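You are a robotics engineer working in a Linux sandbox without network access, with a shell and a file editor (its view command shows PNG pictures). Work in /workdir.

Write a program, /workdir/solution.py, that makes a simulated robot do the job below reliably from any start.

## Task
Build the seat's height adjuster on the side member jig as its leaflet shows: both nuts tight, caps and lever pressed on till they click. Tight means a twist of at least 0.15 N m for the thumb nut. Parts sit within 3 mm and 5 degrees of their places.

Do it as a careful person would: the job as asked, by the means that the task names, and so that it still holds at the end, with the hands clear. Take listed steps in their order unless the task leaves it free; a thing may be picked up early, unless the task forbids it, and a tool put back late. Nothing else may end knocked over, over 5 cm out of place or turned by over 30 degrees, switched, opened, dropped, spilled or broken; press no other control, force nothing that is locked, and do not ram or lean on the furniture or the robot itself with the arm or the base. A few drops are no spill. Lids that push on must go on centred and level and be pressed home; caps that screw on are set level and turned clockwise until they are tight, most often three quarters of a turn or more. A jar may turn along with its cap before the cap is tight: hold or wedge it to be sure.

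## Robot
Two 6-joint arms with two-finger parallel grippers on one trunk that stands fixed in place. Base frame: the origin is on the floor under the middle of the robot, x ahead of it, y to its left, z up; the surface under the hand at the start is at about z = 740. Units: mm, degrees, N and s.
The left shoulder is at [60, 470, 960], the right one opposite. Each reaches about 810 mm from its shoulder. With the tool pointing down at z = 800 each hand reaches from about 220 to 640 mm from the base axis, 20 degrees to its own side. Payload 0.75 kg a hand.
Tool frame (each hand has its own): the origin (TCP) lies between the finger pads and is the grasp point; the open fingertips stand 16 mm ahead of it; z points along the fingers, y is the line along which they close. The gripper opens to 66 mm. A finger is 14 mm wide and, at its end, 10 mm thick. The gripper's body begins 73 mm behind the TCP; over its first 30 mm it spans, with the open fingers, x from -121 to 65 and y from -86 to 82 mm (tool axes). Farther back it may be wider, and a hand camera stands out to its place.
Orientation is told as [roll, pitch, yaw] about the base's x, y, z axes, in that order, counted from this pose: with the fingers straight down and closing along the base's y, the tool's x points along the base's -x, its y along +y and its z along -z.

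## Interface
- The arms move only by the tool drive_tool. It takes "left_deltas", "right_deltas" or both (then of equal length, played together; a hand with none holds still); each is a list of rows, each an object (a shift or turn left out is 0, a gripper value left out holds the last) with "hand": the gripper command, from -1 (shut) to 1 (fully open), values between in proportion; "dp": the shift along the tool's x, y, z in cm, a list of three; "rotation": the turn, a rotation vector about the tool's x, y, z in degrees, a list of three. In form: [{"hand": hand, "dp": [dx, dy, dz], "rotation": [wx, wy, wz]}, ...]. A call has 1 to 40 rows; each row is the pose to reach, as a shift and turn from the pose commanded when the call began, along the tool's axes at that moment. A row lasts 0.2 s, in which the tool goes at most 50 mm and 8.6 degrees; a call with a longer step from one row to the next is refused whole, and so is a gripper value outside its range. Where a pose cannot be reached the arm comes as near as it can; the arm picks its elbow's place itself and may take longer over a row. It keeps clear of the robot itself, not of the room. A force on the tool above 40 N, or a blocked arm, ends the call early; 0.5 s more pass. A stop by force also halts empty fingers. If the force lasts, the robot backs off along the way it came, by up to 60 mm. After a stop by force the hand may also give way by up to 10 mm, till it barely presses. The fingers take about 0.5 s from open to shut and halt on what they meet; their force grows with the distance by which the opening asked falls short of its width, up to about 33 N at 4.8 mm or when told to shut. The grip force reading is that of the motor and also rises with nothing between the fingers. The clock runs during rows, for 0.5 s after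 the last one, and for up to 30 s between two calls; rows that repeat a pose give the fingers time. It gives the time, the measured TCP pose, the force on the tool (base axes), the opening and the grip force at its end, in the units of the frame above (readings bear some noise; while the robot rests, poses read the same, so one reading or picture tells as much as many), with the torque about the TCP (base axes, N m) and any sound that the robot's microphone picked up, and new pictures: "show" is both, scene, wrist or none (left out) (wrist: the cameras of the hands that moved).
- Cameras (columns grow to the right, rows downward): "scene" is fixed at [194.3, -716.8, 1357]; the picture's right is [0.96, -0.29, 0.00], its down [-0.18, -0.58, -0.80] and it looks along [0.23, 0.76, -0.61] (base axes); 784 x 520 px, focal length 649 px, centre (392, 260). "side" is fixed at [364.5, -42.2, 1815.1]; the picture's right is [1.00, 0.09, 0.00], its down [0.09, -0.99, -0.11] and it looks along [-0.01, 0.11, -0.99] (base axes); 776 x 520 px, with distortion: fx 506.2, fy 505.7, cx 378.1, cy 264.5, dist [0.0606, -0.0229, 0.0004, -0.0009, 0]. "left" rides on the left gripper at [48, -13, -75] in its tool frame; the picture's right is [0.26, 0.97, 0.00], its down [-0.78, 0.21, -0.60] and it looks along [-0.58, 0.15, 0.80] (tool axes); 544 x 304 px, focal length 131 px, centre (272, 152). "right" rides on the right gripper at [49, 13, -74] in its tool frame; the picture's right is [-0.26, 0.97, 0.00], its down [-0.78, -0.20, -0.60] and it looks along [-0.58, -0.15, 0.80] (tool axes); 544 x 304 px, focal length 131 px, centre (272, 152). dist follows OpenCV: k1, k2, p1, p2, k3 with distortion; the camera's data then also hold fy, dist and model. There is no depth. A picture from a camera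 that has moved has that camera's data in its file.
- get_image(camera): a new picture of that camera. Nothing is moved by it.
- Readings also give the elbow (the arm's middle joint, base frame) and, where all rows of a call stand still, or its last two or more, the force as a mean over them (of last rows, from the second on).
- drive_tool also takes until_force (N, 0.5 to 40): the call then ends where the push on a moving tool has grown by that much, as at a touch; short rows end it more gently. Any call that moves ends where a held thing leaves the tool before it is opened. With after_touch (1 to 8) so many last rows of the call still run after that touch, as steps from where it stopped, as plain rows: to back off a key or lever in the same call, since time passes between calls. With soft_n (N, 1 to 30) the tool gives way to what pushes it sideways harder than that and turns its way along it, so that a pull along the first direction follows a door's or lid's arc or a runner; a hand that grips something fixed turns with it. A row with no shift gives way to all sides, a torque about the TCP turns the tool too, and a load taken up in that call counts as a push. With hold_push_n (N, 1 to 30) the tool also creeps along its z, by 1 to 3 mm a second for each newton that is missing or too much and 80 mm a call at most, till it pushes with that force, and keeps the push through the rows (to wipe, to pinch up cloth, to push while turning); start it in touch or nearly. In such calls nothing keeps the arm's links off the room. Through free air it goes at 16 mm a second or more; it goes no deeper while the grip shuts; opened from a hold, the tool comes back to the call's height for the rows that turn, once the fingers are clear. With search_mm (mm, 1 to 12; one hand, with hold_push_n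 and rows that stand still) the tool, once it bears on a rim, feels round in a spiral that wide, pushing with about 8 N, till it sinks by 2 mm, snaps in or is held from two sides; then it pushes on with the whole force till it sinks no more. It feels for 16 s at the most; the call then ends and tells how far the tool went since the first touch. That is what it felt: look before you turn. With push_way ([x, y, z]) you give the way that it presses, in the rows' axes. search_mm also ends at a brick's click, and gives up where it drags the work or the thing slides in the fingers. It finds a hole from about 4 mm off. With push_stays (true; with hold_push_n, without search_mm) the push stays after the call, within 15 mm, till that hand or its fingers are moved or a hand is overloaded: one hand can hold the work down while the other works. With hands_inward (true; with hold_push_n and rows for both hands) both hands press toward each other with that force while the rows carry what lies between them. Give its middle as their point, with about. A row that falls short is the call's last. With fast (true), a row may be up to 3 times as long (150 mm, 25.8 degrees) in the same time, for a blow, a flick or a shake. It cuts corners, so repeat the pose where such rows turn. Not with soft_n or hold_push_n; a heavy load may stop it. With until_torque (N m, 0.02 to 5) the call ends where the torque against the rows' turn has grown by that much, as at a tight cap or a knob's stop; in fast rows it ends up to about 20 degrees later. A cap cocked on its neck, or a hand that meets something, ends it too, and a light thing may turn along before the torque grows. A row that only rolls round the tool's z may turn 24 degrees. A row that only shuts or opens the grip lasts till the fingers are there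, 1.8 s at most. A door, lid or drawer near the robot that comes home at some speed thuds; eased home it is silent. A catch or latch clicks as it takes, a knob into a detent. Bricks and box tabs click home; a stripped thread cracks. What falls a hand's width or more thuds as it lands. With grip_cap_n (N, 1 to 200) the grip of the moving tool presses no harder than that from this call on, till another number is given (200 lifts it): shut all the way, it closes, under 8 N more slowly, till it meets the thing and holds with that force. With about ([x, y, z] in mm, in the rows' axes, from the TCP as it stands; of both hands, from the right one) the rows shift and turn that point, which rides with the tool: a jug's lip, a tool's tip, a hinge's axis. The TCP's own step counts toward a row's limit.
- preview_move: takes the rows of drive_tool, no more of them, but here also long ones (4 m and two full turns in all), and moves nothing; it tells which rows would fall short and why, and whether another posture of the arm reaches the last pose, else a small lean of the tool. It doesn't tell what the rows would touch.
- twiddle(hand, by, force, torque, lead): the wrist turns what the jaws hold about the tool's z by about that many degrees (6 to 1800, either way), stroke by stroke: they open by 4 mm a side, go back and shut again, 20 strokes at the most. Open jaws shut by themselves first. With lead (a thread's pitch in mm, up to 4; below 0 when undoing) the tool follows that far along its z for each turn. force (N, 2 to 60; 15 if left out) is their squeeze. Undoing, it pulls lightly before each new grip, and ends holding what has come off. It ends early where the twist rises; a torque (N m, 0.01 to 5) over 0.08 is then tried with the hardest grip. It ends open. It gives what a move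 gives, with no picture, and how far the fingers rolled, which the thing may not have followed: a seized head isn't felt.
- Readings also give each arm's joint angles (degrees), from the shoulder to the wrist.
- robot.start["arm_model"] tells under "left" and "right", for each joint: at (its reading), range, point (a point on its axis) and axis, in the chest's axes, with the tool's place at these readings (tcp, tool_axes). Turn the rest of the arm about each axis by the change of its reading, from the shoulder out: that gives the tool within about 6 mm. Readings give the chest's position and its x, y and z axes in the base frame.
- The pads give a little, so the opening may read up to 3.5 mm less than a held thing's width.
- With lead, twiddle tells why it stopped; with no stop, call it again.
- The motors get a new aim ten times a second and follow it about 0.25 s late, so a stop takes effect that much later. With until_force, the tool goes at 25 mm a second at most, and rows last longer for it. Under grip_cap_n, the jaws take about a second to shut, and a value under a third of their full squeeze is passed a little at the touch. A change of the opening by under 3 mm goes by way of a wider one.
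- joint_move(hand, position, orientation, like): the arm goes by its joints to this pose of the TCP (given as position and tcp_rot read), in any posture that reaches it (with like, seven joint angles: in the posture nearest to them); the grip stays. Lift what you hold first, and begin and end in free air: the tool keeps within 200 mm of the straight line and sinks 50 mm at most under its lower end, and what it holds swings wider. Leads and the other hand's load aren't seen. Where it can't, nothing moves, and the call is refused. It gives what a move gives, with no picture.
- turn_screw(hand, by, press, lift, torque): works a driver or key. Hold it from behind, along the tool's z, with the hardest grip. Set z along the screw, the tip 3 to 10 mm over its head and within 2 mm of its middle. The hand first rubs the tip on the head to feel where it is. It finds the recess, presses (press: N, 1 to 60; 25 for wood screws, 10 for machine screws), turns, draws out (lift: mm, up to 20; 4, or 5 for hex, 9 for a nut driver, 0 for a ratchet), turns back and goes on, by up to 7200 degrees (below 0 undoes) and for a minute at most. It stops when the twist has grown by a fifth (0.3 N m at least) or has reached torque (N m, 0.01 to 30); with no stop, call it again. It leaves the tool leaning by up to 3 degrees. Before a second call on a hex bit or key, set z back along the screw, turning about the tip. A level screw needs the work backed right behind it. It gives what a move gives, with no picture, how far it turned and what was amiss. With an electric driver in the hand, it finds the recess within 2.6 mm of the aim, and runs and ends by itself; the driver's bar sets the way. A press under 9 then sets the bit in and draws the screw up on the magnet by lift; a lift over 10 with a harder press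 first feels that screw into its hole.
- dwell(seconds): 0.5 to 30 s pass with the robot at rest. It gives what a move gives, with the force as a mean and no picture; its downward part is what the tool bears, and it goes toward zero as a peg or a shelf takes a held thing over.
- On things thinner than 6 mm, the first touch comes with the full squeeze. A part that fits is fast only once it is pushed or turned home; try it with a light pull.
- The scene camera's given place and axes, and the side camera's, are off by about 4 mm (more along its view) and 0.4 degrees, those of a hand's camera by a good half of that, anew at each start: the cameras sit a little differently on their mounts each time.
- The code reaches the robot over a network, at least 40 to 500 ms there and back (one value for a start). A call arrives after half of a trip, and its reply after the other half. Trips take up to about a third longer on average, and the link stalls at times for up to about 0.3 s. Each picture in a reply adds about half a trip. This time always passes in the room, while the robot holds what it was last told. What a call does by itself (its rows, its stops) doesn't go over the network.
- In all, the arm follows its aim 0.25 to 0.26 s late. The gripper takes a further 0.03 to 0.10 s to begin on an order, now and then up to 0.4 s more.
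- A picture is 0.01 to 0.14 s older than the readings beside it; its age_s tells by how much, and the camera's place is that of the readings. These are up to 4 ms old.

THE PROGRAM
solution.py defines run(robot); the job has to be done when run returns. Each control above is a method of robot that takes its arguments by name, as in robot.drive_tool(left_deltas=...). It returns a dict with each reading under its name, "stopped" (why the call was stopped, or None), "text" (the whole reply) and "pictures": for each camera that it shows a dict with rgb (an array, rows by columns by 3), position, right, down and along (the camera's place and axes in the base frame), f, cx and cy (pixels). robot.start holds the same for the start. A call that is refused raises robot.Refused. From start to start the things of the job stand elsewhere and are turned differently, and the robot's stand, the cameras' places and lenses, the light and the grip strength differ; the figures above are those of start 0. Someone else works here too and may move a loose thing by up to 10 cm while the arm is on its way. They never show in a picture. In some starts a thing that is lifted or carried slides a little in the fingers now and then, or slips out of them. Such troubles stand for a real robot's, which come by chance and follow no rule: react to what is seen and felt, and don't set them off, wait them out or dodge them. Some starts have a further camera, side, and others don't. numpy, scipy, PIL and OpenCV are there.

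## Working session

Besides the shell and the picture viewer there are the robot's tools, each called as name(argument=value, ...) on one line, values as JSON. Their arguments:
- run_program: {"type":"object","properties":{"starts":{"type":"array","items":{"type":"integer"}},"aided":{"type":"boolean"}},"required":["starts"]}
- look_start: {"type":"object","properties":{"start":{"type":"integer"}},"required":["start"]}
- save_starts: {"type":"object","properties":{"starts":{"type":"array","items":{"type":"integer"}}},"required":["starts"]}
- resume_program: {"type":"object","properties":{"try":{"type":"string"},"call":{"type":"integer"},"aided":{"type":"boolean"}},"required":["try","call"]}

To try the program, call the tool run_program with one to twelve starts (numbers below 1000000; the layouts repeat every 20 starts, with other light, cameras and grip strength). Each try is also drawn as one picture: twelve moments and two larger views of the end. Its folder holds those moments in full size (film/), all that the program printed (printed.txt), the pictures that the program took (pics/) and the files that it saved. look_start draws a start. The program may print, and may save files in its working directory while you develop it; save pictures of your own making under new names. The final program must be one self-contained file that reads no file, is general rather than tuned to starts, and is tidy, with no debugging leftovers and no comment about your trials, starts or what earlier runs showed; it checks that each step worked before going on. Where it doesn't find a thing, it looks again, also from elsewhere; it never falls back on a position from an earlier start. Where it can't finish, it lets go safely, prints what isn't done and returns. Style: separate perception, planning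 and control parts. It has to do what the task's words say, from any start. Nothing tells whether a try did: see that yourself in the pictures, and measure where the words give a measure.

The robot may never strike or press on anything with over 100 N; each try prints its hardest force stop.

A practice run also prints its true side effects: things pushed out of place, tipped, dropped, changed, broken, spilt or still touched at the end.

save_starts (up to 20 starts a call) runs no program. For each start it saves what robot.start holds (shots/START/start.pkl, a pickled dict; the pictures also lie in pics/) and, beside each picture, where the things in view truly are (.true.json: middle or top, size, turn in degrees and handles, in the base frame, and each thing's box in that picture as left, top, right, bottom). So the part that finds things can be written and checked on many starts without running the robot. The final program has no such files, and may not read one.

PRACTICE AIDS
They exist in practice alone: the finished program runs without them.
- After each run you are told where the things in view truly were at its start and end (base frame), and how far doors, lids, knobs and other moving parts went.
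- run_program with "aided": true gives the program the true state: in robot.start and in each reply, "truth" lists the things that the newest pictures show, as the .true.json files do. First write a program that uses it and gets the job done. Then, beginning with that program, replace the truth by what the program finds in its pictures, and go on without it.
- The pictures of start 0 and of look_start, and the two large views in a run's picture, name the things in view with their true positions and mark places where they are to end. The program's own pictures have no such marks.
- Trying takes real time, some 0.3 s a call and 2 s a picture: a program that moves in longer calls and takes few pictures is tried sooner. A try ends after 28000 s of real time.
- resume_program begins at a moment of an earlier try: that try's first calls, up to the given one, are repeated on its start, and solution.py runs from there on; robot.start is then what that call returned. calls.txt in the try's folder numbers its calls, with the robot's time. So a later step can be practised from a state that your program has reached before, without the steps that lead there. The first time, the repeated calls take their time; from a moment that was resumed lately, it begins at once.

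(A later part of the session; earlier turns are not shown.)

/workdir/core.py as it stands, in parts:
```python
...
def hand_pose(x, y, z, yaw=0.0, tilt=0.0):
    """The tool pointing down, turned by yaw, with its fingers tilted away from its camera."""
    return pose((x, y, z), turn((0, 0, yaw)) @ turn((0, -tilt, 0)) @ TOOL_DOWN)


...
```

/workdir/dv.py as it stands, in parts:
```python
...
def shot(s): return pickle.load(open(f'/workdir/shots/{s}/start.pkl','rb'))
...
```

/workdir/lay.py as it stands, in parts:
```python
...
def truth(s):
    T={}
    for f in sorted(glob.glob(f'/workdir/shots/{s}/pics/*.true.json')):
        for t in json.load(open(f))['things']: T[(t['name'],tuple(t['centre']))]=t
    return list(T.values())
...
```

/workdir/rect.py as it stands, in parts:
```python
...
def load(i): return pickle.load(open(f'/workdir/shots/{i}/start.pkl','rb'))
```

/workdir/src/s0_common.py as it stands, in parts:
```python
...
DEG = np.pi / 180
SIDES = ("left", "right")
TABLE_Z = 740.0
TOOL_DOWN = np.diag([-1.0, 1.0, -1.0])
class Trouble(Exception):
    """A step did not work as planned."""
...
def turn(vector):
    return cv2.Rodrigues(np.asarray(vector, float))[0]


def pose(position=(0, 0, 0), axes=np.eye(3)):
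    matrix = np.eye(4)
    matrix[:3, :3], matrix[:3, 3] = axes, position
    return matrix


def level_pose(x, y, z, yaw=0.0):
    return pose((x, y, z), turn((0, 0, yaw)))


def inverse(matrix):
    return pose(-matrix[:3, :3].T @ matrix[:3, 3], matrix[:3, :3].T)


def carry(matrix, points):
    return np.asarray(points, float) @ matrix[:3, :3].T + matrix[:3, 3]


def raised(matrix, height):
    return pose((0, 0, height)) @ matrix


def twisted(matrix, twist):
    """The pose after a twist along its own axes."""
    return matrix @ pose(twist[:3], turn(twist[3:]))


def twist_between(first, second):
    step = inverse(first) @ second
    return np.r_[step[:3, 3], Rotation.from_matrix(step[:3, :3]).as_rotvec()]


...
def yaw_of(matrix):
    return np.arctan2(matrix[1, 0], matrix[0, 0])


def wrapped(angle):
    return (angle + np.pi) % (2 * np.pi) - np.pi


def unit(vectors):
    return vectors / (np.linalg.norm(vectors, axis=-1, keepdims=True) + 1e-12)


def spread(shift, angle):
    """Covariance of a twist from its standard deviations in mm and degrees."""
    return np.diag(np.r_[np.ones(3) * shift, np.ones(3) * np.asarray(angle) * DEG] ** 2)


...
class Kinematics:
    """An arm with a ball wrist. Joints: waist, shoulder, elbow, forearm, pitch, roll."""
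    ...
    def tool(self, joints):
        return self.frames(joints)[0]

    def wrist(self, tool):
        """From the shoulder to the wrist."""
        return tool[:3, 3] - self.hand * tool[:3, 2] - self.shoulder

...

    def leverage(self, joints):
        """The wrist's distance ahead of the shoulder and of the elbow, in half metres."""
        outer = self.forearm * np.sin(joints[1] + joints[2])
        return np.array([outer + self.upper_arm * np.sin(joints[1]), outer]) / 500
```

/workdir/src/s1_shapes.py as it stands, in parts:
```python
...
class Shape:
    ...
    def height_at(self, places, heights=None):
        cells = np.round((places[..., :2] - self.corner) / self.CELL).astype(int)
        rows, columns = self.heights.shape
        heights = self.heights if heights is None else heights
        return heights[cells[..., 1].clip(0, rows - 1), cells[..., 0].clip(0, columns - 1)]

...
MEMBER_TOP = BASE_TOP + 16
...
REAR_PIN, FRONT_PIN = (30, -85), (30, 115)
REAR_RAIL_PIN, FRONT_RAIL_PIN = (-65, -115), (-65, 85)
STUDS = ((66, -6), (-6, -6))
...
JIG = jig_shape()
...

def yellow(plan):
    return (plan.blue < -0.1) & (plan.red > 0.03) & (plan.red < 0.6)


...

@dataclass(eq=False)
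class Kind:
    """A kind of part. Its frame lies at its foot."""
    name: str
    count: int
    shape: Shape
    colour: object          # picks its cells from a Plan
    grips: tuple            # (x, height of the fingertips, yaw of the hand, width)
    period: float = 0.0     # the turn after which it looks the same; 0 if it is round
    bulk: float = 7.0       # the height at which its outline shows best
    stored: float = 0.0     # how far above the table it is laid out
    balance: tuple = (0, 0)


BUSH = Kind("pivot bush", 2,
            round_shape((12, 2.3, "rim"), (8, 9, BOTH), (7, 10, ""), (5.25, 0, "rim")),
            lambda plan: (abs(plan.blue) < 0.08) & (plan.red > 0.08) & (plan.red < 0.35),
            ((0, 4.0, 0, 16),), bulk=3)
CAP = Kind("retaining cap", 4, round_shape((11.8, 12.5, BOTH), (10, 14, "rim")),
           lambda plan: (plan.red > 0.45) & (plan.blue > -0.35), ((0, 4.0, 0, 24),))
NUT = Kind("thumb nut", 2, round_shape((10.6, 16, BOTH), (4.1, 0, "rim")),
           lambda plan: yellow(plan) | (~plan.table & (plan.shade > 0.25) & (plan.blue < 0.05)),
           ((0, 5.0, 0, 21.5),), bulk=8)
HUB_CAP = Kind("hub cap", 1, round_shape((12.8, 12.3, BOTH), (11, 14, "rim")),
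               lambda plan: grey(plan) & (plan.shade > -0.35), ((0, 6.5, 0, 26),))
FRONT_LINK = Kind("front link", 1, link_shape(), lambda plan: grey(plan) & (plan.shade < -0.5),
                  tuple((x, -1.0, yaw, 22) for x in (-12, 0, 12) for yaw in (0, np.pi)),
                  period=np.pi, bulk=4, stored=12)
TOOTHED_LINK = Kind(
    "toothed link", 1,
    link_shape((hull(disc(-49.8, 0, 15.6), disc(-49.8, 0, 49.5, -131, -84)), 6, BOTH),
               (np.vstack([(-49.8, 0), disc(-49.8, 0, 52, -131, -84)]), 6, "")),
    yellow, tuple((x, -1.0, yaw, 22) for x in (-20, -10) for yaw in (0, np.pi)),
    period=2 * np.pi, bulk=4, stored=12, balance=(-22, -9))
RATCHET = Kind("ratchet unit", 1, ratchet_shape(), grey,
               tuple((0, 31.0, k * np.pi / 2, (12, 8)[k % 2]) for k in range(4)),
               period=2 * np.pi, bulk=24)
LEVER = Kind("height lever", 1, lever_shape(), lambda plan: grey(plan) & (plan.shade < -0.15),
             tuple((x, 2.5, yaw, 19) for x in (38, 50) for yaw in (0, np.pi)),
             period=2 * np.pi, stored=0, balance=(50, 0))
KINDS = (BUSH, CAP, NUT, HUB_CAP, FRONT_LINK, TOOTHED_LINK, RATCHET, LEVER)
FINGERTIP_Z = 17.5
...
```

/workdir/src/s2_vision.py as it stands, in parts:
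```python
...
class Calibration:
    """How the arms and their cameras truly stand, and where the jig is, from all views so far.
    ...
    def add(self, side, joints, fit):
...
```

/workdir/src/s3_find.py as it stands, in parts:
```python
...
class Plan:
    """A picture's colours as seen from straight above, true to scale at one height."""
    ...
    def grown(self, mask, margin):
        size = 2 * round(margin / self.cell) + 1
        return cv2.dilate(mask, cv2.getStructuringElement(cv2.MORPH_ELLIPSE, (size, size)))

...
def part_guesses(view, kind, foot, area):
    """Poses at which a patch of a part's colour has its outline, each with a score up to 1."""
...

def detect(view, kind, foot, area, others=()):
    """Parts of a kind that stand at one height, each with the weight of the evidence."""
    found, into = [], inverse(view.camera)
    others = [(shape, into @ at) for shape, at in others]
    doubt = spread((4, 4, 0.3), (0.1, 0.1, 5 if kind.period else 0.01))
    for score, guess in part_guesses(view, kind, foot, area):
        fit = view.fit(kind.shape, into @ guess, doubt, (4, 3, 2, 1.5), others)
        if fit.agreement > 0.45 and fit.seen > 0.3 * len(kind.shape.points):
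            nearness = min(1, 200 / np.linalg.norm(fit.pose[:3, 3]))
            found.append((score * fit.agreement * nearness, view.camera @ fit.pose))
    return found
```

```bash
cd /workdir; python3 - <<'E'
import pickle
d=pickle.load(open('runs/008_start0/log.pkl','rb'))
e=[e for e in d['log'] if e['kind']=='call'][3];print(e['n'],e['reply'])
print(list(d['start']))
E
head -8 runs/008_start0/calls.txt | cut -c1-200; cat mont.py
```

```text
5 {'stopped': None, 'text': "t: 12.4\nleft_position: [376.6, 118.2, 900.5]\nleft_tcp_rot: [1.8, -2.0, -20.6]\nleft_wrist_force: [10.9, -10.7, -0.6]\nleft_ft_torque: [0.13, 0.21, 0.04]\nleft_finger_gap: 66.0\nleft_gripper_force: 0.0\nleft_joint angles: [49.1, 26.7, 0.0, 83.1, -2.7, 69.5, 29.4]\nleft_elbow: [183.1, 325.6, 1200.7]\nright_position: [378.3, -560.6, 941.2]\nright_tcp_rot: [-0.5, -0.1, 0.2]\nright_wrist_force: [-4.5, 1.9, 1.4]\nright_ft_torque: [0.04, 0.21, -0.02]\nright_finger_gap: 65.9\nright_gripper_force: 0.1\nright_joint angles: [-15.6, -0.8, 0.0, 114.4, -0.5, 66.3, -15.6]\nright_elbow: [113.2, -483.8, 1260.6]\nleft joints allow a turn about the tool's z of: [200.0, -140.0]\nchest position: [-0.1, 0.0, 960.1]\nchest axes: [[1.0, 0.0, 0.0], [0.0, 1.0, 0.0], [0.0, 0.0, 1.0]]", 't': 12.4, 'left_position': [376.6, 118.2, 900.5], 'left_tcp_rot': [1.8, -2.0, -20.6], 'left_wrist_force': [10.9, -10.7, -0.6], 'left_ft_torque': [0.13, 0.21, 0.04], 'left_finger_gap': 66.0, 'left_gripper_force': 0.0, 'left_joint angles': [49.1, 26.7, 0.0, 83.1, -2.7, 69.5, 29.4], 'left_elbow': [183.1, 325.6, 1200.7], 'right_position': [378.3, -560.6, 941.2], 'right_tcp_rot': [-0.5, -0.1, 0.2], 'right_wrist_force': [-4.5, 1.9, 1.4], 'right_ft_torque': [0.04, 0.21, -0.02], 'right_finger_gap': 65.9, 'right_gripper_force': 0.1, 'right_joint angles':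 [-15.6, -0.8, 0.0, 114.4, -0.5, 66.3, -15.6], 'right_elbow': [113.2, -483.8, 1260.6], "left joints allow a turn about the tool's z of": [200.0, -140.0], 'chest position': [-0.1, 0.0, 960.1], 'chest axes': [[1.0, 0.0, 0.0], [0.0, 1.0, 0.0], [0.0, 0.0, 1.0]]}
['stopped', 'text', 't', 'left_position', 'left_tcp_rot', 'left_wrist_force', 'left_ft_torque', 'left_finger_gap', 'left_gripper_force', 'left_joint angles', 'left_elbow', 'right_position', 'right_tcp_rot', 'right_wrist_force', 'right_ft_torque', 'right_finger_gap', 'right_gripper_force', 'right_joint angles', 'right_elbow', 'chest position', 'chest axes', 'pictures', 'arm_model']
1 1.6 s drive_tool
2 6.5 s drive_tool
3 9.5 s drive_tool
4 9.6 s get_image
5 12.4 s drive_tool
6 12.5 s get_image
7 15.9 s drive_tool
8 16.0 s get_image
import cv2,sys,numpy as np
def mont(ims,out,cols=2,s=1.5,labels=None):
    o=[]
    for k,im in enumerate(ims):
        im=cv2.resize(im,None,fx=s,fy=s,interpolation=cv2.INTER_CUBIC) if s!=1 else im.copy()
        if labels: cv2.putText(im,str(labels[k]),(4,14),0,0.5,(0,255,255),1,cv2.LINE_AA)
        o.append(im)
    h=max(i.shape[0] for i in o);w=max(i.shape[1] for i in o)
    o=[cv2.copyMakeBorder(i,0,h-i.shape[0],0,w-i.shape[1],0) for i in o]
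    while len(o)%cols:o.append(np.zeros_like(o[0]))
    cv2.imwrite(out,np.vstack([np.hstack(o[i:i+cols]) for i in range(0,len(o),cols)]))
if __name__=='__main__':
    mont([cv2.imread(f) for f in sys.argv[4:]],sys.argv[1],int(sys.argv[2]),float(sys.argv[3]),[f.split('/')[-1] for f in sys.argv[4:]])
```

```bash
cd /workdir; python3 - <<'E'
p='src/s0_common.py';s=open(p).read()
a=s.index('    def wrist(self, tool):');b=s.index('    def leverage(')
s=s[:a]+'''    def wrist(self, tools):
        """From the shoulder to the wrist."""
        return tools[..., :3, 3] - self.hand * tools[..., :3, 2] - self.shoulder

    def joints(self, tools):
        """The elbow-up posture for poses; beyond its reach the arm is stretched toward them."""
        wrist = self.wrist(tools)
        x, y, z = np.moveaxis(wrist, -1, 0)
        a, b, span = self.upper_arm, self.forearm, np.linalg.norm(wrist, axis=-1)
        waist, slope = np.arctan2(y, x), np.arctan2(np.hypot(x, y), z)
        upper = slope - np.arccos(np.minimum(1, (a * a + span * span - b * b) / (2 * a * span)))
        lower = slope + np.arccos(np.minimum(1, (b * b + span * span - a * a) / (2 * b * span)))
        forward, left, up = np.moveaxis(tools[..., :3, :3], (-2, -1), (0, 1))
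        outward = np.cos(waist) * forward + np.sin(waist) * left
        aside = np.cos(waist) * left - np.sin(waist) * forward
        across = np.cos(lower) * outward - np.sin(lower) * up
        along = np.sin(lower) * outward + np.cos(lower) * up
        return np.stack([waist, upper, lower - upper, np.arctan2(aside[2], across[2]),
                         np.arccos(np.clip(along[2], -1, 1)), np.arctan2(along[1], -along[0])], -1)

'''+s[b:]
open(p,'w').write(s)

p='src/s1_shapes.py';s=open(p).read()
s=s.replace("((0, 4.0, 0, 16),)","((0, 3.6, 0, 16),)")
s=s.replace("tuple((x, -1.0, yaw, 22) for x in (-12, 0, 12) for yaw in (0, np.pi)),","link_grips(-12, 0, 12),")
s=s.replace("""yellow, tuple((x, -1.0, yaw, 22) for x in (-20, -10) for yaw in (0, np.pi)),
    period""","""yellow, link_grips(-20, -10), period""")
s=s.replace('''def yellow(plan):''','''def link_grips(*places):
    return tuple((x, height, yaw, 22) for x in places for height in (-1.5, 1) for yaw in (0, np.pi))


def yellow(plan):''')
s=s.replace("stored=12, balance=(-22, -9))","stored=12, balance=-22)").replace("stored=0, balance=(50, 0))","balance=50)").replace("    balance: tuple = (0, 0)\n","    balance: float = 0.0    # where along x its weight acts\n")
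open(p,'w').write(s)

p='src/s3_find.py';s=open(p).read()
s=s[:s.index('def detect(')]+'''@dataclass(eq=False)
class Part:
    """A part as last seen: its pose, the weight of the evidence, and the pose's covariance."""
    kind: Kind
    pose: np.ndarray
    weight: float = 1.0
    doubt: np.ndarray = field(default_factory=lambda: np.zeros((6, 6)))

    @property
    def middle(self):
        return carry(self.pose, np.r_[self.kind.shape.middle, 0])

    def loosen(self, shift, angle):
        """Allows for its having moved by so many mm and degrees."""
        turning = np.ones(3) * angle * (1, 1, 1 if self.kind.period else 0.001)
        self.doubt = self.doubt + spread(shift, turning)

    def overlaps(self, other):
        return np.linalg.norm(self.middle - other.middle) < 18 or any(
            b.kind.shape.height_at(carry(inverse(b.pose) @ a.pose, a.kind.shape.points)).mean() > 1
            for a, b in ((self, other), (other, self)))

    def fit(self, view, others, reaches=(4, 3, 2, 1.5)):
        """What a view makes of it: the edges' agreement, the share in sight, pose and doubt.

        Its apparent size tells little of its distance, so that is allowed to err.
        """
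        shape, into = self.kind.shape, inverse(view.camera)
        at, others = into @ self.pose, [(other, into @ place) for other, place in others]
        sight = np.r_[at[:3, 3] @ at[:3, :3], 0, 0, 0] * (0.003 + 0.12 / shape.radius)
        total = self.doubt + np.outer(sight, sight)
        fit = view.fit(shape, at, total, reaches, others)
        share = self.doubt @ np.linalg.inv(total)
        gained = total - np.linalg.inv(np.linalg.inv(total) + fit.information)
        return (fit.agreement, fit.seen / len(shape.points),
                twisted(self.pose, share @ twist_between(at, fit.pose)),
                self.doubt - share @ gained @ share.T)


def detect(view, kind, foot, area, others):
    """The parts of a kind that stand at one height."""
    found, eye = [], view.camera[:3, 3]
    for score, guess in part_guesses(view, kind, foot, area):
        part = Part(kind, guess)
        part.loosen((4, 4, 0.6), (0.1, 0.1, 5))
        agreement, in_sight, part.pose, _ = part.fit(view, others)
        part.weight = score * agreement ** 2 * min(1, 250 / np.linalg.norm(part.middle - eye))
        if part.weight > 0.2 and in_sight > 0.35:
            found.append(part)
    return found


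class Scene:
    """What lies where: the loose parts, the mounted ones, and where bare table was seen."""
    AREA, CELL = (200, 800, -720, 600), 2.0

    def __init__(self, calibration):
        self.calibration = calibration
        self.loose, self.mounted = [], []
        x0, x1, y0, y1 = self.AREA
        self.places = np.dstack(np.meshgrid(np.arange(x0, x1, self.CELL),
                                            np.arange(y0, y1, self.CELL)))
        self.table = np.zeros(self.places.shape[:2], bool)
        self.pad = self.table.copy()

    def things(self, without=None):
        return [(JIG, self.calibration.jig)] + [
            (part.kind.shape, part.pose) for part in self.loose + self.mounted if part is not without]

    def local(self, at):
        """The map's cells in the frame of a level pose."""
        return (self.places - at[:2, 3]) @ at[:2, :2]

    def track(self, part, view, reaches=(4, 3, 2, 1.5)):
        """Refines a part's pose; tells whether the view shows it there."""
        part.loosen(0.3, 0.1)
        agreement, in_sight, at, doubt = part.fit(view, self.things(part), reaches)
        if agreement > 0.55 and in_sight > 0.15:
            part.pose, part.doubt = at, doubt
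            return True
        return False

    def is_gone(self, part, view):
        ray = part.middle - view.camera[:3, 3]
        if np.linalg.norm(ray) > 340 or np.hypot(*ray[:2]) > -1.2 * ray[2]:
            return False
        trial = Part(part.kind, part.pose)
        trial.loosen((2.5, 2.5, 0.6), (0.1, 0.1, 2))
        agreement, in_sight, _, _ = trial.fit(view, self.things(part))
        return in_sight > 0.5 and agreement < 0.45

    def update(self, view):
        """Takes in all that a view shows of the table."""
        plan = Plan(view, TABLE_Z, self.AREA, self.CELL)
        table = (plan.valid & plan.table & (plan.slant < 2.2)).astype(np.uint8)
        self.table |= cv2.morphologyEx(table, cv2.MORPH_OPEN, np.ones((3, 3))) > 0
        self.loose = [part for part in self.loose if not self.is_gone(part, view)]
        x, y, _ = view.camera[:3, 3]
        area = (max(215, x - 330), min(720, x + 330), y - 330, y + 330)
        jig = [(JIG, self.calibration.jig)]
        for kind in KINDS:
            for height in {0, kind.stored}:
                for part in detect(view, kind, TABLE_Z + height, area, jig):
                    if not JIG.height_at(carry(inverse(self.calibration.jig), part.middle)):
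                        self.admit(part)

    def admit(self, new):
        """Keeps the best supported parts that can lie side by side."""
        rivals = [part for part in self.loose if part.overlaps(new)]
        if any(part.weight >= new.weight for part in rivals):
            return
        self.loose = [part for part in self.loose if part not in rivals] + [new]
        alike = [part for part in self.loose if part.kind is new.kind]
        if len(alike) + sum(part.kind is new.kind for part in self.mounted) > new.kind.count:
            self.loose.remove(min(alike, key=lambda part: part.weight))

    def vacate(self, part):
        """Notes what a part leaves behind when it is lifted: bare table, or its pad."""
        self.loose.remove(part)
        self.table, self.pad = self.ground([part])

    def ground(self, parts):
        """The cells of the table and of the links' pad, with those under these parts."""
        table, pad = self.table.copy(), self.pad.copy()
        for part in parts:
            local, height = self.local(part.pose), part.pose[2, 3] - TABLE_Z
            if height < 5:
                under = (part.kind.shape.height_at(local) > 0).astype(np.uint8)
                table |= cv2.dilate(under, np.ones((7, 7))) > 0
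            elif part.kind.stored and height < part.kind.stored + 5:
                pad |= (abs(local) < (105, 68)).all(2)
        return table, pad
'''
open(p,'w').write(s)
E
cat > src/s4_plan.py <<'E'


# ======================================================================================
# Planning
# ======================================================================================

LONGEST_SPAN = 597.0
TRAVEL_Z = 832.0


def hand_pose(x, y, z, yaw=0.0, tilt=0.0):
    """The tool pointing down, turned by yaw, with its fingers tilted away from its camera."""
    return pose((x, y, z), turn((0, 0, yaw)) @ turn((0, -tilt, 0)) @ TOOL_DOWN)


def within_reach(kinematics, tool):
    """The pose, drawn toward the shoulder at its height as far as needed."""
    wrist = kinematics.wrist(tool)
    excess = np.hypot(*wrist[:2]) - np.sqrt((LONGEST_SPAN + 2) ** 2 - wrist[2] ** 2)
    return pose(np.r_[-max(0, excess) * unit(wrist[:2]), 0]) @ tool


def sweep(kinematics, start, goal, pace):
    """Joints from one posture to another; the wrist goes straight and a load stays level."""
    first, last = kinematics.tool(start), kinematics.tool(goal)
    change = last[:3, :3] @ first[:3, :3].T
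    rough = (goal - start) @ (1, 0, 0, 0, 0, -1)
    spin = rough + wrapped(np.arctan2(change[1, 0] - change[0, 1], change[0, 0] + change[1, 1]) - rough)
    rest = twist_between(level_pose(0, 0, 0, spin) @ first, last)[3:]
    turning = max(abs(goal - start)[3:].max(), abs(spin) + np.linalg.norm(rest))
    effort = max(np.linalg.norm(last[:3, 3] - first[:3, 3]) / pace, turning / (6 * DEG))
    count = int(1.5 + 1.2 * effort)
    path = []
    for time in np.arange(1, count) / count:
        share = time - 0.5 * np.sin(2 * np.pi * time) / (2 * np.pi)
        axes = turn((0, 0, share * spin)) @ first[:3, :3] @ turn(share * rest)
        wrist = (1 - share) * kinematics.wrist(first) + share * kinematics.wrist(last)
        path.append(kinematics.joints(
            pose(kinematics.shoulder + wrist + kinematics.hand * axes[:, 2], axes)))
    return path + [goal]


def strain(kinematics, tools):
    """How awkward poses are for an arm; infinite where it can't take them."""
    span = np.linalg.norm(kinematics.wrist(tools), axis=-1)
    _, _, elbow, forearm, pitch, roll = np.moveaxis(kinematics.joints(tools), -1, 0) / DEG
    possible = ((span < LONGEST_SPAN) & (elbow < 145) & (abs(forearm) < 70)
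                & (pitch > 28) & (pitch < 118) & (abs(roll) < 155))
    cost = (np.maximum(span - 560, 0) / 40) ** 2 + (forearm / 60) ** 2 + (roll / 200) ** 2
    return np.where(possible, cost, np.inf)


def hand_points(gap):
    """Points on the fingers at an opening, and on the gripper's body, in the tool's frame."""
    sections = ((FINGERTIP_Z, -2, 8, 3), (13, -5, 9, 7), (6, -7, 11, 10), (-5, -10, 13, 13),
                (-20, -15, 16, 18), (-38, -22, 28, 42))
    fingers = [(x, sign * (gap / 2 + y), z) for z, back, front, thickness in sections
               for x in np.linspace(back, front, 3) for y in (0, thickness / 2, thickness)
               for sign in (1, -1)]
    body = [(x, y, -70) for x in (-45, 10, 65) for y in np.linspace(-86, 86, 7)]
    body += [(x, y, -73) for x in (-121, -95, -70) for y in (-35, 0, 35)]
    return np.array(fingers), np.array(body)


class Terrain:
    """How high things stand above the table, for keeping the hand clear of them.

    What was never seen as table is taken to rise away from the robot as the leaflet does.
    """
    PAD_TOP, SLOPE, SLIVER = 4.5, 2.0, 10.0

    def __init__(self, scene, without=None):
        self.scene = scene
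        self.table, pad = scene.ground(scene.loose)
        self.heights = np.where(pad & ~self.table, self.PAD_TOP, 0).astype(np.float32)
        for shape, at in scene.things(without):
            own = shape.height_at(scene.local(at))
            self.heights = np.maximum(self.heights, (own + at[2, 3] - TABLE_Z) * (own > 0))
        known = self.table | (self.heights > 0)
        known = cv2.morphologyEx(known.astype(np.uint8), cv2.MORPH_CLOSE, np.ones((5, 5))) > 0
        columns = np.arange(known.shape[1])
        last_known = np.maximum.accumulate(np.where(known, columns, -1), axis=1)
        depth = (columns - last_known) * (last_known >= 0) * scene.CELL
        self.heights = np.maximum(self.heights, self.SLOPE * depth * (depth > self.SLIVER))
        self.grown = {margin: self.dilated(self.heights, margin) for margin in (2, 6, 16)}

    def dilated(self, heights, margin):
        size = 2 * round(margin / self.scene.CELL) + 1
        return cv2.dilate(heights.astype(np.float32),
                          cv2.getStructuringElement(cv2.MORPH_ELLIPSE, (size, size)))

    def at(self, grid, points):
        cells = np.round((points[..., :2] - self.scene.places[0, 0]) / self.scene.CELL).astype(int)
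        return grid[cells[..., 1].clip(0, grid.shape[0] - 1), cells[..., 0].clip(0, grid.shape[1] - 1)]

    def crowding(self, tools, gap):
        """A cost for coming near things with the hand; infinite where it would touch them."""
        cost = 0.0
        for points, margins in zip(hand_points(gap), ((2, 6), (6, 16))):
            places = points @ np.swapaxes(tools[..., :3, :3], -1, -2) + tools[..., None, :3, 3]
            for margin, price in zip(margins, (np.inf, 1.5)):
                room = places[..., 2] - TABLE_Z - self.at(self.grown[margin], places)
                cost = cost + np.where(room.min(-1) < 0, price, 0)
        return cost

    def resting_places(self, kind):
        """Poses between the arms at which a part can be put down: on the table or the member."""
        shape = kind.shape
        grid = np.mgrid[-140:140:4, -140:140:4].reshape(2, -1).T
        footprint = np.c_[grid, 0 * grid[:, 0]][shape.height_at(grid) > 0]
        spots = np.mgrid[250:560:15, -270:271:15].reshape(2, -1).T
        edge = self.dilated(~self.table & (self.heights == 0), 12) > 0
        places = []
        for yaw in np.arange(0, kind.period or 0.1, 15 * DEG):
            at = level_pose(0, 0, 0, yaw) @ level_pose(*-shape.middle, 0)
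            under = carry(at, footprint)[:, :2] + spots[:, None]
            free = (self.at(self.grown[16], under) == 0).all(1) & ~self.at(edge, under).any(1)
            places += [level_pose(*spot, TABLE_Z) @ at for spot in spots[free]]
            if kind.period and kind.bulk < 10:
                borne = (abs(self.at(self.heights, under) - MEMBER_TOP) < 0.5).mean(1) > 0.8
                borne &= self.at(self.grown[6], under).max(1) < MEMBER_TOP + 0.5
                places += [level_pose(*spot, TABLE_Z + MEMBER_TOP) @ at for spot in spots[borne]]
        return np.array(places).reshape(-1, 4, 4)


@dataclass
class Leg:
    """One pick and place. The hand's pose is given in the part's frame at either end."""
    cost: float
    side: str = ""
    width: float = 0.0
    picking: np.ndarray = None
    placing: np.ndarray = None
    spin: np.ndarray = None     # how the part is turned on its target
    rest: np.ndarray = None     # where it is put down for another grasp, if it must be


class Planner:
    """Chooses how to take one part to its seat, by way of a resting place if need be."""
    TILTS = np.array([0, 6, 12, 18, 24, 30, 35, -8, -16, -24]) * DEG
    PICK_PLAY, PLACE_PLAY, REGRASP = 15.0, 8.0, 4.0

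    def __init__(self, kinematics, scene, part):
        self.kinematics, self.part, self.terrain = kinematics, part, Terrain(scene, part)
        kind = part.kind
        grasps = [(self.hand(x, height, yaw, tilt), width,
                   (tilt / (16 * DEG)) ** 2 + 0.1 * height + 0.03 * abs(x - kind.balance))
                  for x, height, yaw, width in kind.grips for tilt in self.TILTS]
        self.hands, self.widths, self.prices = map(np.array, zip(*grasps))
        self.spins = np.array([level_pose(0, 0, 0, yaw) for yaw in
                               np.arange(0, 2 * np.pi - 0.01, kind.period or 15 * DEG)])
        self.ways, self.way_prices = self.spins, np.zeros(len(self.spins))
        if kind.period:
            rolls = np.array([0, 4, -4, 8, -8, 12, -12] if part.pose[2, 3] > TABLE_Z + 5 else [0])
            self.ways = np.array([pose(axes=turn((roll * DEG, 0, 0))) for roll in rolls])
            self.way_prices = abs(rolls) * 0.5

    @staticmethod
    def hand(x, height, yaw, tilt):
        """The hand that pinches at x with the lower corner of its fingertips at that height."""
        pinch = 1.0 + 3.0 * max(tilt, 0) / (30 * DEG)
        dip = max((7.8 - pinch) * np.sin(tilt), (-1.8 - pinch) * np.sin(tilt))
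        return hand_pose(x, 0, height + dip, yaw, tilt) @ pose((-pinch, 0, -FINGERTIP_Z))

    def costs(self, side, at, ways, rise, play=None):
        """The cost of each grasp, taken each way round, at poses of the part.

        With the fingers' play given, nearness to other things is counted too.
        """
        tools = at[..., None, None, :, :] @ ways[:, None] @ self.hands
        arm = self.kinematics[side]
        cost = np.maximum(strain(arm, tools), strain(arm, raised(tools, rise))) + self.prices / 2
        if play is not None:
            for width in set(self.widths):
                chosen = np.isfinite(cost) & (self.widths == width)
                cost[chosen] += self.terrain.crowding(tools[chosen], width + play)
        return cost

    def leg(self, start, ways, way_prices, goal, rise):
        legs = []
        for side in SIDES:
            picks = self.costs(side, start, ways, 15, self.PICK_PLAY) + way_prices[:, None]
            places = self.costs(side, goal, self.spins, rise, self.PLACE_PLAY)
            totals = picks.min(0) + places.min(0)
            best = totals.argmin()
            hand = self.hands[best]
            legs.append(Leg(totals[best], side, self.widths[best],
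                            ways[picks[:, best].argmin()] @ hand, hand,
                            self.spins[places[:, best].argmin()]))
        return min(legs, key=lambda leg: leg.cost)

    def first_leg(self, goal, rise):
        """The next leg toward a goal that is entered from `rise` above it."""
        best = self.leg(self.part.pose, self.ways, self.way_prices, goal, rise)
        if best.cost > self.REGRASP + 1:
            best = min(best, self.by_resting_place(goal, rise, best.cost), key=lambda leg: leg.cost)
        if not np.isfinite(best.cost):
            raise Trouble(f"no grasp takes the {self.part.kind.name} to its place")
        return best

    def by_resting_place(self, goal, rise, limit):
        rests = self.terrain.resting_places(self.part.kind)
        there, onward = np.full((2, len(rests)), np.inf)
        for side in SIDES:
            picks = self.costs(side, self.part.pose, self.ways, 15, self.PICK_PLAY)
            picks = (picks + self.way_prices[:, None]).min(0)
            places = self.costs(side, goal, self.spins, rise, self.PLACE_PLAY).min(0)
            for first in range(0, len(rests), 500):
                batch = slice(first, first + 500)
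                between = self.costs(side, rests[batch], self.spins, 15).min(1)
                there[batch] = np.minimum(there[batch], (picks + between).min(1))
                onward[batch] = np.minimum(onward[batch], (places + between).min(1))
        best, bounds = Leg(np.inf), there + onward + self.REGRASP
        for index in np.argsort(bounds)[:150]:
            if bounds[index] >= min(limit, best.cost):
                break
            leg = self.leg(self.part.pose, self.ways, self.way_prices, rests[index], 15)
            after = self.leg(rests[index], self.spins, np.zeros(len(self.spins)), goal, rise)
            leg.cost, leg.rest = leg.cost + after.cost + self.REGRASP, rests[index]
            best = min(best, leg, key=lambda leg: leg.cost)
        return best
E
cat > t10.py <<'E'
from dv import *
import time
from lay import truth
J=pickle.load(open('jigs.pkl','rb'))
KN={k.name:k for k in KINDS}
def mypose(t):
    F=level_pose(*t['centre'][:2],t['foot_top_z'][0],t['yaw']*DEG)
    return F@{'toothed link':level_pose(9.5,17,0),'ratchet unit':level_pose(0,0,0,np.pi/2),'height lever':level_pose(54.5,0,0,np.pi)}.get(t['name'],np.eye(4)) if KN[t['name']].period else level_pose(*F[:3,3])
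def link(a,b,z): return level_pose(*(np.add(a,b)/2),z,np.arctan2(b[1]-a[1],b[0]-a[0]))
SEATS=[(BUSH,level_pose(*p,26),20) for p in(REAR_PIN,FRONT_PIN)]+[(TOOTHED_LINK,link(REAR_PIN,REAR_RAIL_PIN,28.3),18),(FRONT_LINK,link(FRONT_PIN,FRONT_RAIL_PIN,28.3),18)]+[(CAP,level_pose(*p,36),10) for p in(REAR_PIN,FRONT_PIN,REAR_RAIL_PIN,FRONT_RAIL_PIN)]+[(RATCHET,level_pose(30,-18,26),40)]+[(NUT,level_pose(*p,55),11) for p in STUDS]+[(LEVER,level_pose(30,-18,55,np.pi/2),12),(HUB_CAP,level_pose(30,-18,66),5)]
def tl(T): return int(round(np.degrees(np.arccos(-T[2,2]))))
if __name__=='__main__':
  for s in map(int,sys.argv[1:]) if sys.argv[1:] else range(20):
    st=shot(s);K={h:Kinematics(st,h) for h in SIDES};C=Calibration(st,K);C.values[-4:-2]=J[s][:2];S=Scene(C);t0=time.time()
    for t in truth(s):
        if t['name'] in KN: S.loose.append(Part(KN[t['name']],mypose(t)))
    x,y=np.moveaxis(S.places,2,0);S.table=(x>232)&(y<J[s][1]+450)&~((x>J[s][0]+255)&(abs(y-J[s][1]-60)<230))
    for p in S.loose:
        if p.kind.stored:S.table&=~(abs(S.local(p.pose)-(0,-8))<(90,45)).all(2)
    out=[];q5=180
    for k,seat,rise in SEATS:
        goal=C.jig@seat;cands=[p for p in S.loose if p.kind is k]
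        if not cands: out.append('?');continue
        p=min(cands,key=lambda p:np.linalg.norm(p.middle-goal[:3,3]));o=''
        for n in range(3):
            try: leg=Planner(K,S,p).first_leg(goal,rise+5)
            except Trouble: o+='FAIL';S.vacate(p);break
            a=p.pose@leg.picking;dest=(goal if leg.rest is None else leg.rest)@leg.spin;b=dest@leg.placing;k_=K[leg.side]
            q=np.array(sweep(k_,*[k_.joints(within_reach(k_,raised(T,TRAVEL_Z-z))) for T,z in((a,p.pose[2,3]),(b,dest[2,3]))],30))/DEG;q5=min(q5,q[:,4].min())
            if abs(np.diff(q,axis=0)).max(initial=0)>12:o+='JUMP'
            o+=f'{leg.side[0]}{tl(a)}'+(f'/{tl(b)}' if tl(a)!=tl(b) else'')+('' if leg.rest is None else 'm' if dest[2,3]>750 else 't');S.vacate(p);p.pose=dest
            if leg.rest is None:break
            S.loose.append(p)
        p.pose=goal;S.mounted.append(p);out.append(k.name[:2]+':'+o)
    print(s,int(J[s][1]),*out,'q5 %d %.0fs'%(q5,time.time()-t0),flush=True)
E
python3 t10.py
```

```text
0 56 pi:l6 pi:l0 to:l12mr6 fr:l0 re:l6 re:l8 re:l6 re:l8 ra:r12 th:r18 th:r6 he:r6ml0 hu:r12 q5 42 7s
1 118 pi:l6 pi:l0 to:l20/16tl0 fr:l0 re:l6 re:l0 re:l8 re:l0 ra:r6tl0 th:l12 th:r30 he:r0tl0 hu:l12 q5 45 9s
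2 59 pi:l6 pi:FAIL to:l8/0 fr:l0 re:r0 re:l0 re:l6 re:l0 ra:r18 th:l18 th:r12 he:r24 hu:r12 q5 45 4s
3 -35 pi:r24 pi:l0 to:FAIL fr:l6 re:l0tr0 re:l0 re:l30 re:l0 ra:r6 th:r6 th:r8 he:r12 hu:r0 q5 38 4s
4 -187 pi:r0 pi:r24 to:r13/12 fr:l35tr0 re:r6 re:l24 re:r12 re:l18 ra:r0 th:r0 th:r0 he:r0 hu:r0 q5 37 5s
5 55 pi:l6 pi:l0 to:l16tl6 fr:l0 re:l6 re:l0 re:l6 re:l0 ra:r12 th:l0 th:r6 he:r18 hu:r12 q5 45 5s
6 58 pi:l6 pi:l0 to:l18ml8 fr:l0 re:l6 re:l0 re:l6 re:l0 ra:r18 th:r18 th:r12 he:r0ml0 hu:r12 q5 45 7s
7 112 pi:l6 pi:l0 to:l10/6 fr:l0 re:l6 re:l0 re:l0 re:l0 ra:FAIL th:l12 th:r24 he:FAIL hu:r30 q5 44 6s
8 54 pi:r0 pi:l0 to:l11/8 fr:l0 re:l6 re:l0 re:l6 re:l8 ra:r24 th:r18 th:r6 he:r18 hu:r12 q5 43 5s
9 -131 pi:r8 pi:l6 to:r13/12 fr:l18 re:r0 re:l6 re:l0tr0 re:l6 ra:r0 th:r0 th:r8 he:r0 hu:r0 q5 39 4s
10 -39 pi:l30 pi:l0 to:r30tr0 fr:l0 re:l30 re:l0 re:l24 re:l0 ra:r6 th:r6 th:r0 he:r6 hu:r0 q5 40 5s
11 116 pi:l6 pi:l0 to:l9/8 fr:l0 re:l6 re:l0 re:l0 re:l0 ra:FAIL th:l12 th:r24 he:r8tl0 hu:l24 q5 34 5s
12 -140 pi:r0 pi:l6 to:JUMPr25/24mr0 fr:l0 re:r6 re:r0 re:r18 re:l6 ra:r0 th:r8 th:r0 he:r0 hu:r8 q5 36 4s
13 68 pi:l6 pi:l8 to:l6 fr:l0 re:l6 re:l0 re:l0 re:l0 ra:r24 th:r18 th:r12 he:r6ml0 hu:r12 q5 42 4s
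14 15 pi:l24 pi:l8 to:l32/30tr12 fr:l6 re:r0 re:l0 re:l18 re:l0 ra:r35tl16 th:l18 th:r6 he:r0tl6 hu:r12 q5 38 5s
15 14 pi:l24 pi:l0 to:FAIL fr:l8 re:l24 re:l0 re:l18 re:l0 ra:r24 th:r18 th:r6 he:r16 hu:r6 q5 41 4s
16 11 pi:l24 pi:l0 to:l24tr0 fr:l0 re:l24 re:l0 re:l18 re:l0 ra:r12 th:l12 th:r6 he:r18 hu:r6 q5 45 4s
17 -139 pi:r12 pi:l6 to:r14/12 fr:l18 re:r18 re:l12 re:l0tr0 re:l6 ra:r0 th:r0 th:r0 he:r0 hu:r8 q5 39 4s
18 5 pi:l24 pi:l0 to:l27/24mr8 fr:l0 re:r6 re:l0 re:r0 re:l0 ra:r12 th:r12 th:r24 he:r18 hu:r6 q5 41 4s
19 -36 pi:l30 pi:l0 to:l32/30mr0 fr:l0 re:r18 re:l0 re:l24 re:l0 ra:r6 th:r6 th:r8 he:r0 hu:r0 q5 37 4s
```

```bash
cd /workdir; python3 - <<'E'
p='src/s1_shapes.py';s=open(p).read()
s=s.replace("""tuple((0, 31.0, k * np.pi / 2, (12, 8)[k % 2]) for k in range(4)),""","""tuple((0, 31, k * np.pi / 2, (12, 8)[k % 2]) for k in range(4))
               + tuple((0, 17, (yaw + half) * DEG, 53) for yaw in range(-30, 31, 15)
                       for half in (0, 180)),""")
open(p,'w').write(s)
p='src/s4_plan.py';s=open(p).read()
s=s.replace("self.terrain.crowding(tools[chosen], width + play)","self.terrain.crowding(tools[chosen], min(width + play, 66))")
open(p,'w').write(s)
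E
python3 t10.py 7 11 14; python3 - <<'E'
from t10 import *
for s in range(20):
    T=truth(s);o=[]
    for t in T:
        if t['name'] in('toothed link','ratchet unit','height lever'):
            p=mypose(t);g=carry(p,{'t':(-20,0,0),'r':(0,0,0),'h':(50,0,0)}[t['name'][0]]);o.append('%s(%d,%d,%d) %d'%(t['name'][0],*g[:2],yaw_of(p)/DEG,min(np.hypot(g[0]-60,g[1]-y) for y in(470,-470))))
        if 'leaflet' in t['name']:o.append('leaf %d,%d'%(t['centre'][0]-96,t['centre'][1]))
    print(s,np.round(J[s][:2]),*o)
E
```

```text
7 112 pi:l6 pi:l0 to:l10/6 fr:l0 re:l6 re:l0 re:l0 re:l0 ra:FAIL th:l12 th:r24 he:FAIL hu:r30 q5 44 8s
11 116 pi:l6 pi:l0 to:l9/8 fr:l0 re:l6 re:l0 re:l0 re:l0 ra:FAIL th:l12 th:r24 he:r8tl0 hu:l24 q5 34 6s
14 15 pi:l24 pi:l8 to:l32/30tr12 fr:l6 re:r0 re:l0 re:l18 re:l0 ra:r24tl12 th:l18 th:r6 he:r0tl6 hu:r12 q5 38 6s
0 [374.  56.] t(551,113,-79) 607 r(524,-85,-4) 602 h(573,-171,167) 594 leaf 629,135
1 [421. 118.] t(634,137,-90) 663 r(529,-92,-5) 602 h(400,-182,168) 445
2 [375.  60.] t(554,102,-90) 615 r(542,-83,97) 618 h(441,-183,-72) 477 leaf 644,1
3 [417. -35.] t(598,28,-92) 695 r(591,-205,-15) 593 h(596,-323,7) 556
4 [ 428. -188.] t(602,-146,-85) 631 r(591,-346,170) 545 h(477,-494,-166) 418
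5 [370.  55.] t(554,89,-95) 623 r(539,-110,50) 599 h(425,-222,98) 441 leaf 643,60
6 [379.  59.] t(569,101,-84) 629 r(542,-55,-7) 636 h(349,-203,58) 393
7 [423. 112.] t(617,170,-87) 632 r(612,11,-12) 717 h(618,-134,-49) 651
8 [378.  55.] t(563,144,-93) 599 r(568,-54,-2) 656 h(473,-160,-22) 516
9 [ 382. -131.] t(570,-97,-90) 631 r(549,-259,13) 532 h(506,-387,-148) 454
10 [373. -39.] t(553,-1,-91) 680 r(550,-170,5) 574 h(523,-349,-69) 478 leaf 643,-105
11 [418. 116.] t(606,170,-87) 623 r(619,-21,1) 716 h(559,-108,171) 616
12 [ 372. -140.] t(549,-31,-79) 657 r(548,-220,-6) 548 h(521,-338,156) 479
13 [374.  69.] t(558,139,-96) 597 r(542,-28,-19) 653 h(481,-124,180) 545 leaf 645,86
14 [425.  15.] t(629,95,-89) 681 r(625,-100,-106) 675 h(402,-243,25) 410
15 [421.  14.] t(615,50,-94) 696 r(604,-116,0) 649 h(530,-213,162) 535
16 [421.  12.] t(610,103,-83) 661 r(580,-197,-156) 587 h(439,-331,91) 403
17 [ 381. -140.] t(579,-88,-88) 644 r(563,-257,-15) 546 h(501,-419,137) 444 leaf 641,-4
18 [417.   6.] t(627,91,-85) 681 r(461,-365,-96) 414 h(449,-228,-19) 458
19 [367. -37.] t(569,7,-92) 687 r(532,-144,14) 573 h(449,-279,-167) 433
```

```bash
cd /workdir; cat > t11.py <<'E'
from t10 import *
def scene(s,wall=255):
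    st=shot(s);K={h:Kinematics(st,h) for h in SIDES};C=Calibration(st,K);C.values[-4:-2]=J[s][:2];S=Scene(C)
    for t in truth(s):
        if t['name'] in KN: S.loose.append(Part(KN[t['name']],mypose(t)))
    x,y=np.moveaxis(S.places,2,0);S.table=(x>232)&(y<J[s][1]+450)&~((x>J[s][0]+wall)&(abs(y-J[s][1]-60)<230))
    for p in S.loose:
        if p.kind.stored:S.table&=~(abs(S.local(p.pose)-(0,-8))<(90,45)).all(2)
    return K,C,S
for s,k in((7,RATCHET),(11,RATCHET),(7,LEVER),(3,TOOTHED_LINK),(15,TOOTHED_LINK)):
    K,C,S=scene(s);p=[p for p in S.loose if p.kind is k][0];P=Planner(K,S,p)
    for h in SIDES:
        tools=p.pose@P.ways[:,None]@P.hands
        print(s,k.name,h,'span %.0f'%np.linalg.norm(K[h].wrist(tools),axis=-1).min(),np.isfinite(P.costs(h,p.pose,P.ways,15)).sum(),np.isfinite(P.costs(h,p.pose,P.ways,15,15)).sum(),len(P.terrain.resting_places(k)))
E
python3 t11.py
```

```text
7 ratchet unit left span 597 0 0 3244
7 ratchet unit right span 623 0 0 3244
11 ratchet unit left span 627 0 0 2888
11 ratchet unit right span 598 0 0 2888
7 height lever left span 691 0 0 2807
7 height lever right span 642 0 0 2807
3 toothed link left span 597 0 0 455
3 toothed link right span 619 0 0 455
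15 toothed link left span 605 0 0 247
15 toothed link right span 643 0 0 247
```

```bash
cd /workdir; python3 - <<'E'
p='src/s1_shapes.py';s=open(p).read()
s=s.replace("""tuple((x, 2.5, yaw, 19) for x in (38, 50) for yaw in (0, np.pi)),""","""tuple((x, 2.5, yaw, 19) for x in (38, 50) for yaw in (0, np.pi))
             + tuple((0, 5, yaw * DEG, 37.6) for yaw in (-30, 30, 150, 210)),""")
open(p,'w').write(s)
p='src/s4_plan.py';s=open(p).read()
s=s.replace("30, 35, -8,","30, 35, 40, 44, -8,").replace("LONGEST_SPAN = 597.0","LONGEST_SPAN = 598.0")
open(p,'w').write(s)
E
sed -i "s/o+='JUMP'/o+='JUMP';print(q)/" t10.py; python3 t10.py 2 3 7 11 12 15 19
```

```text
2 59 pi:l6 pi:FAIL to:l8/0 fr:l0 re:r0 re:l0 re:l6 re:l0 ra:r18 th:l18 th:r12 he:r24 hu:r12 q5 45 5s
3 -35 pi:r24 pi:l0 to:l37/35mr8 fr:l6 re:l0tr0 re:l0 re:l30 re:l0 ra:r6 th:r6 th:r8 he:r12 hu:r0 q5 38 5s
7 112 pi:l6 pi:l0 to:l10/6 fr:l0 re:l6 re:l0 re:l0 re:l0 ra:l44 th:l12 th:r24 he:r24tl0 hu:r30 q5 41 8s
11 116 pi:l6 pi:l0 to:l18 fr:l0 re:l6 re:l0 re:l0 re:l0 ra:r35 th:l12 th:r24 he:r8tl0 hu:l24 q5 34 7s
12 -140 pi:r0 pi:l6 to:r18/16mr0 fr:l0 re:r6 re:r0 re:r18 re:l6 ra:r6 th:r8 th:r0 he:r0 hu:r8 q5 36 5s
15 14 pi:l24 pi:l0 to:FAIL fr:l8 re:l24 re:l0 re:l18 re:l0 ra:r18 th:r18 th:r6 he:r16 hu:r6 q5 41 4s
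19 -36 pi:l24 pi:l0 to:l32/30mr0 fr:l0 re:r18 re:l0 re:l24 re:l0 ra:r6 th:r6 th:r8 he:r0 hu:r0 q5 37 4s
```

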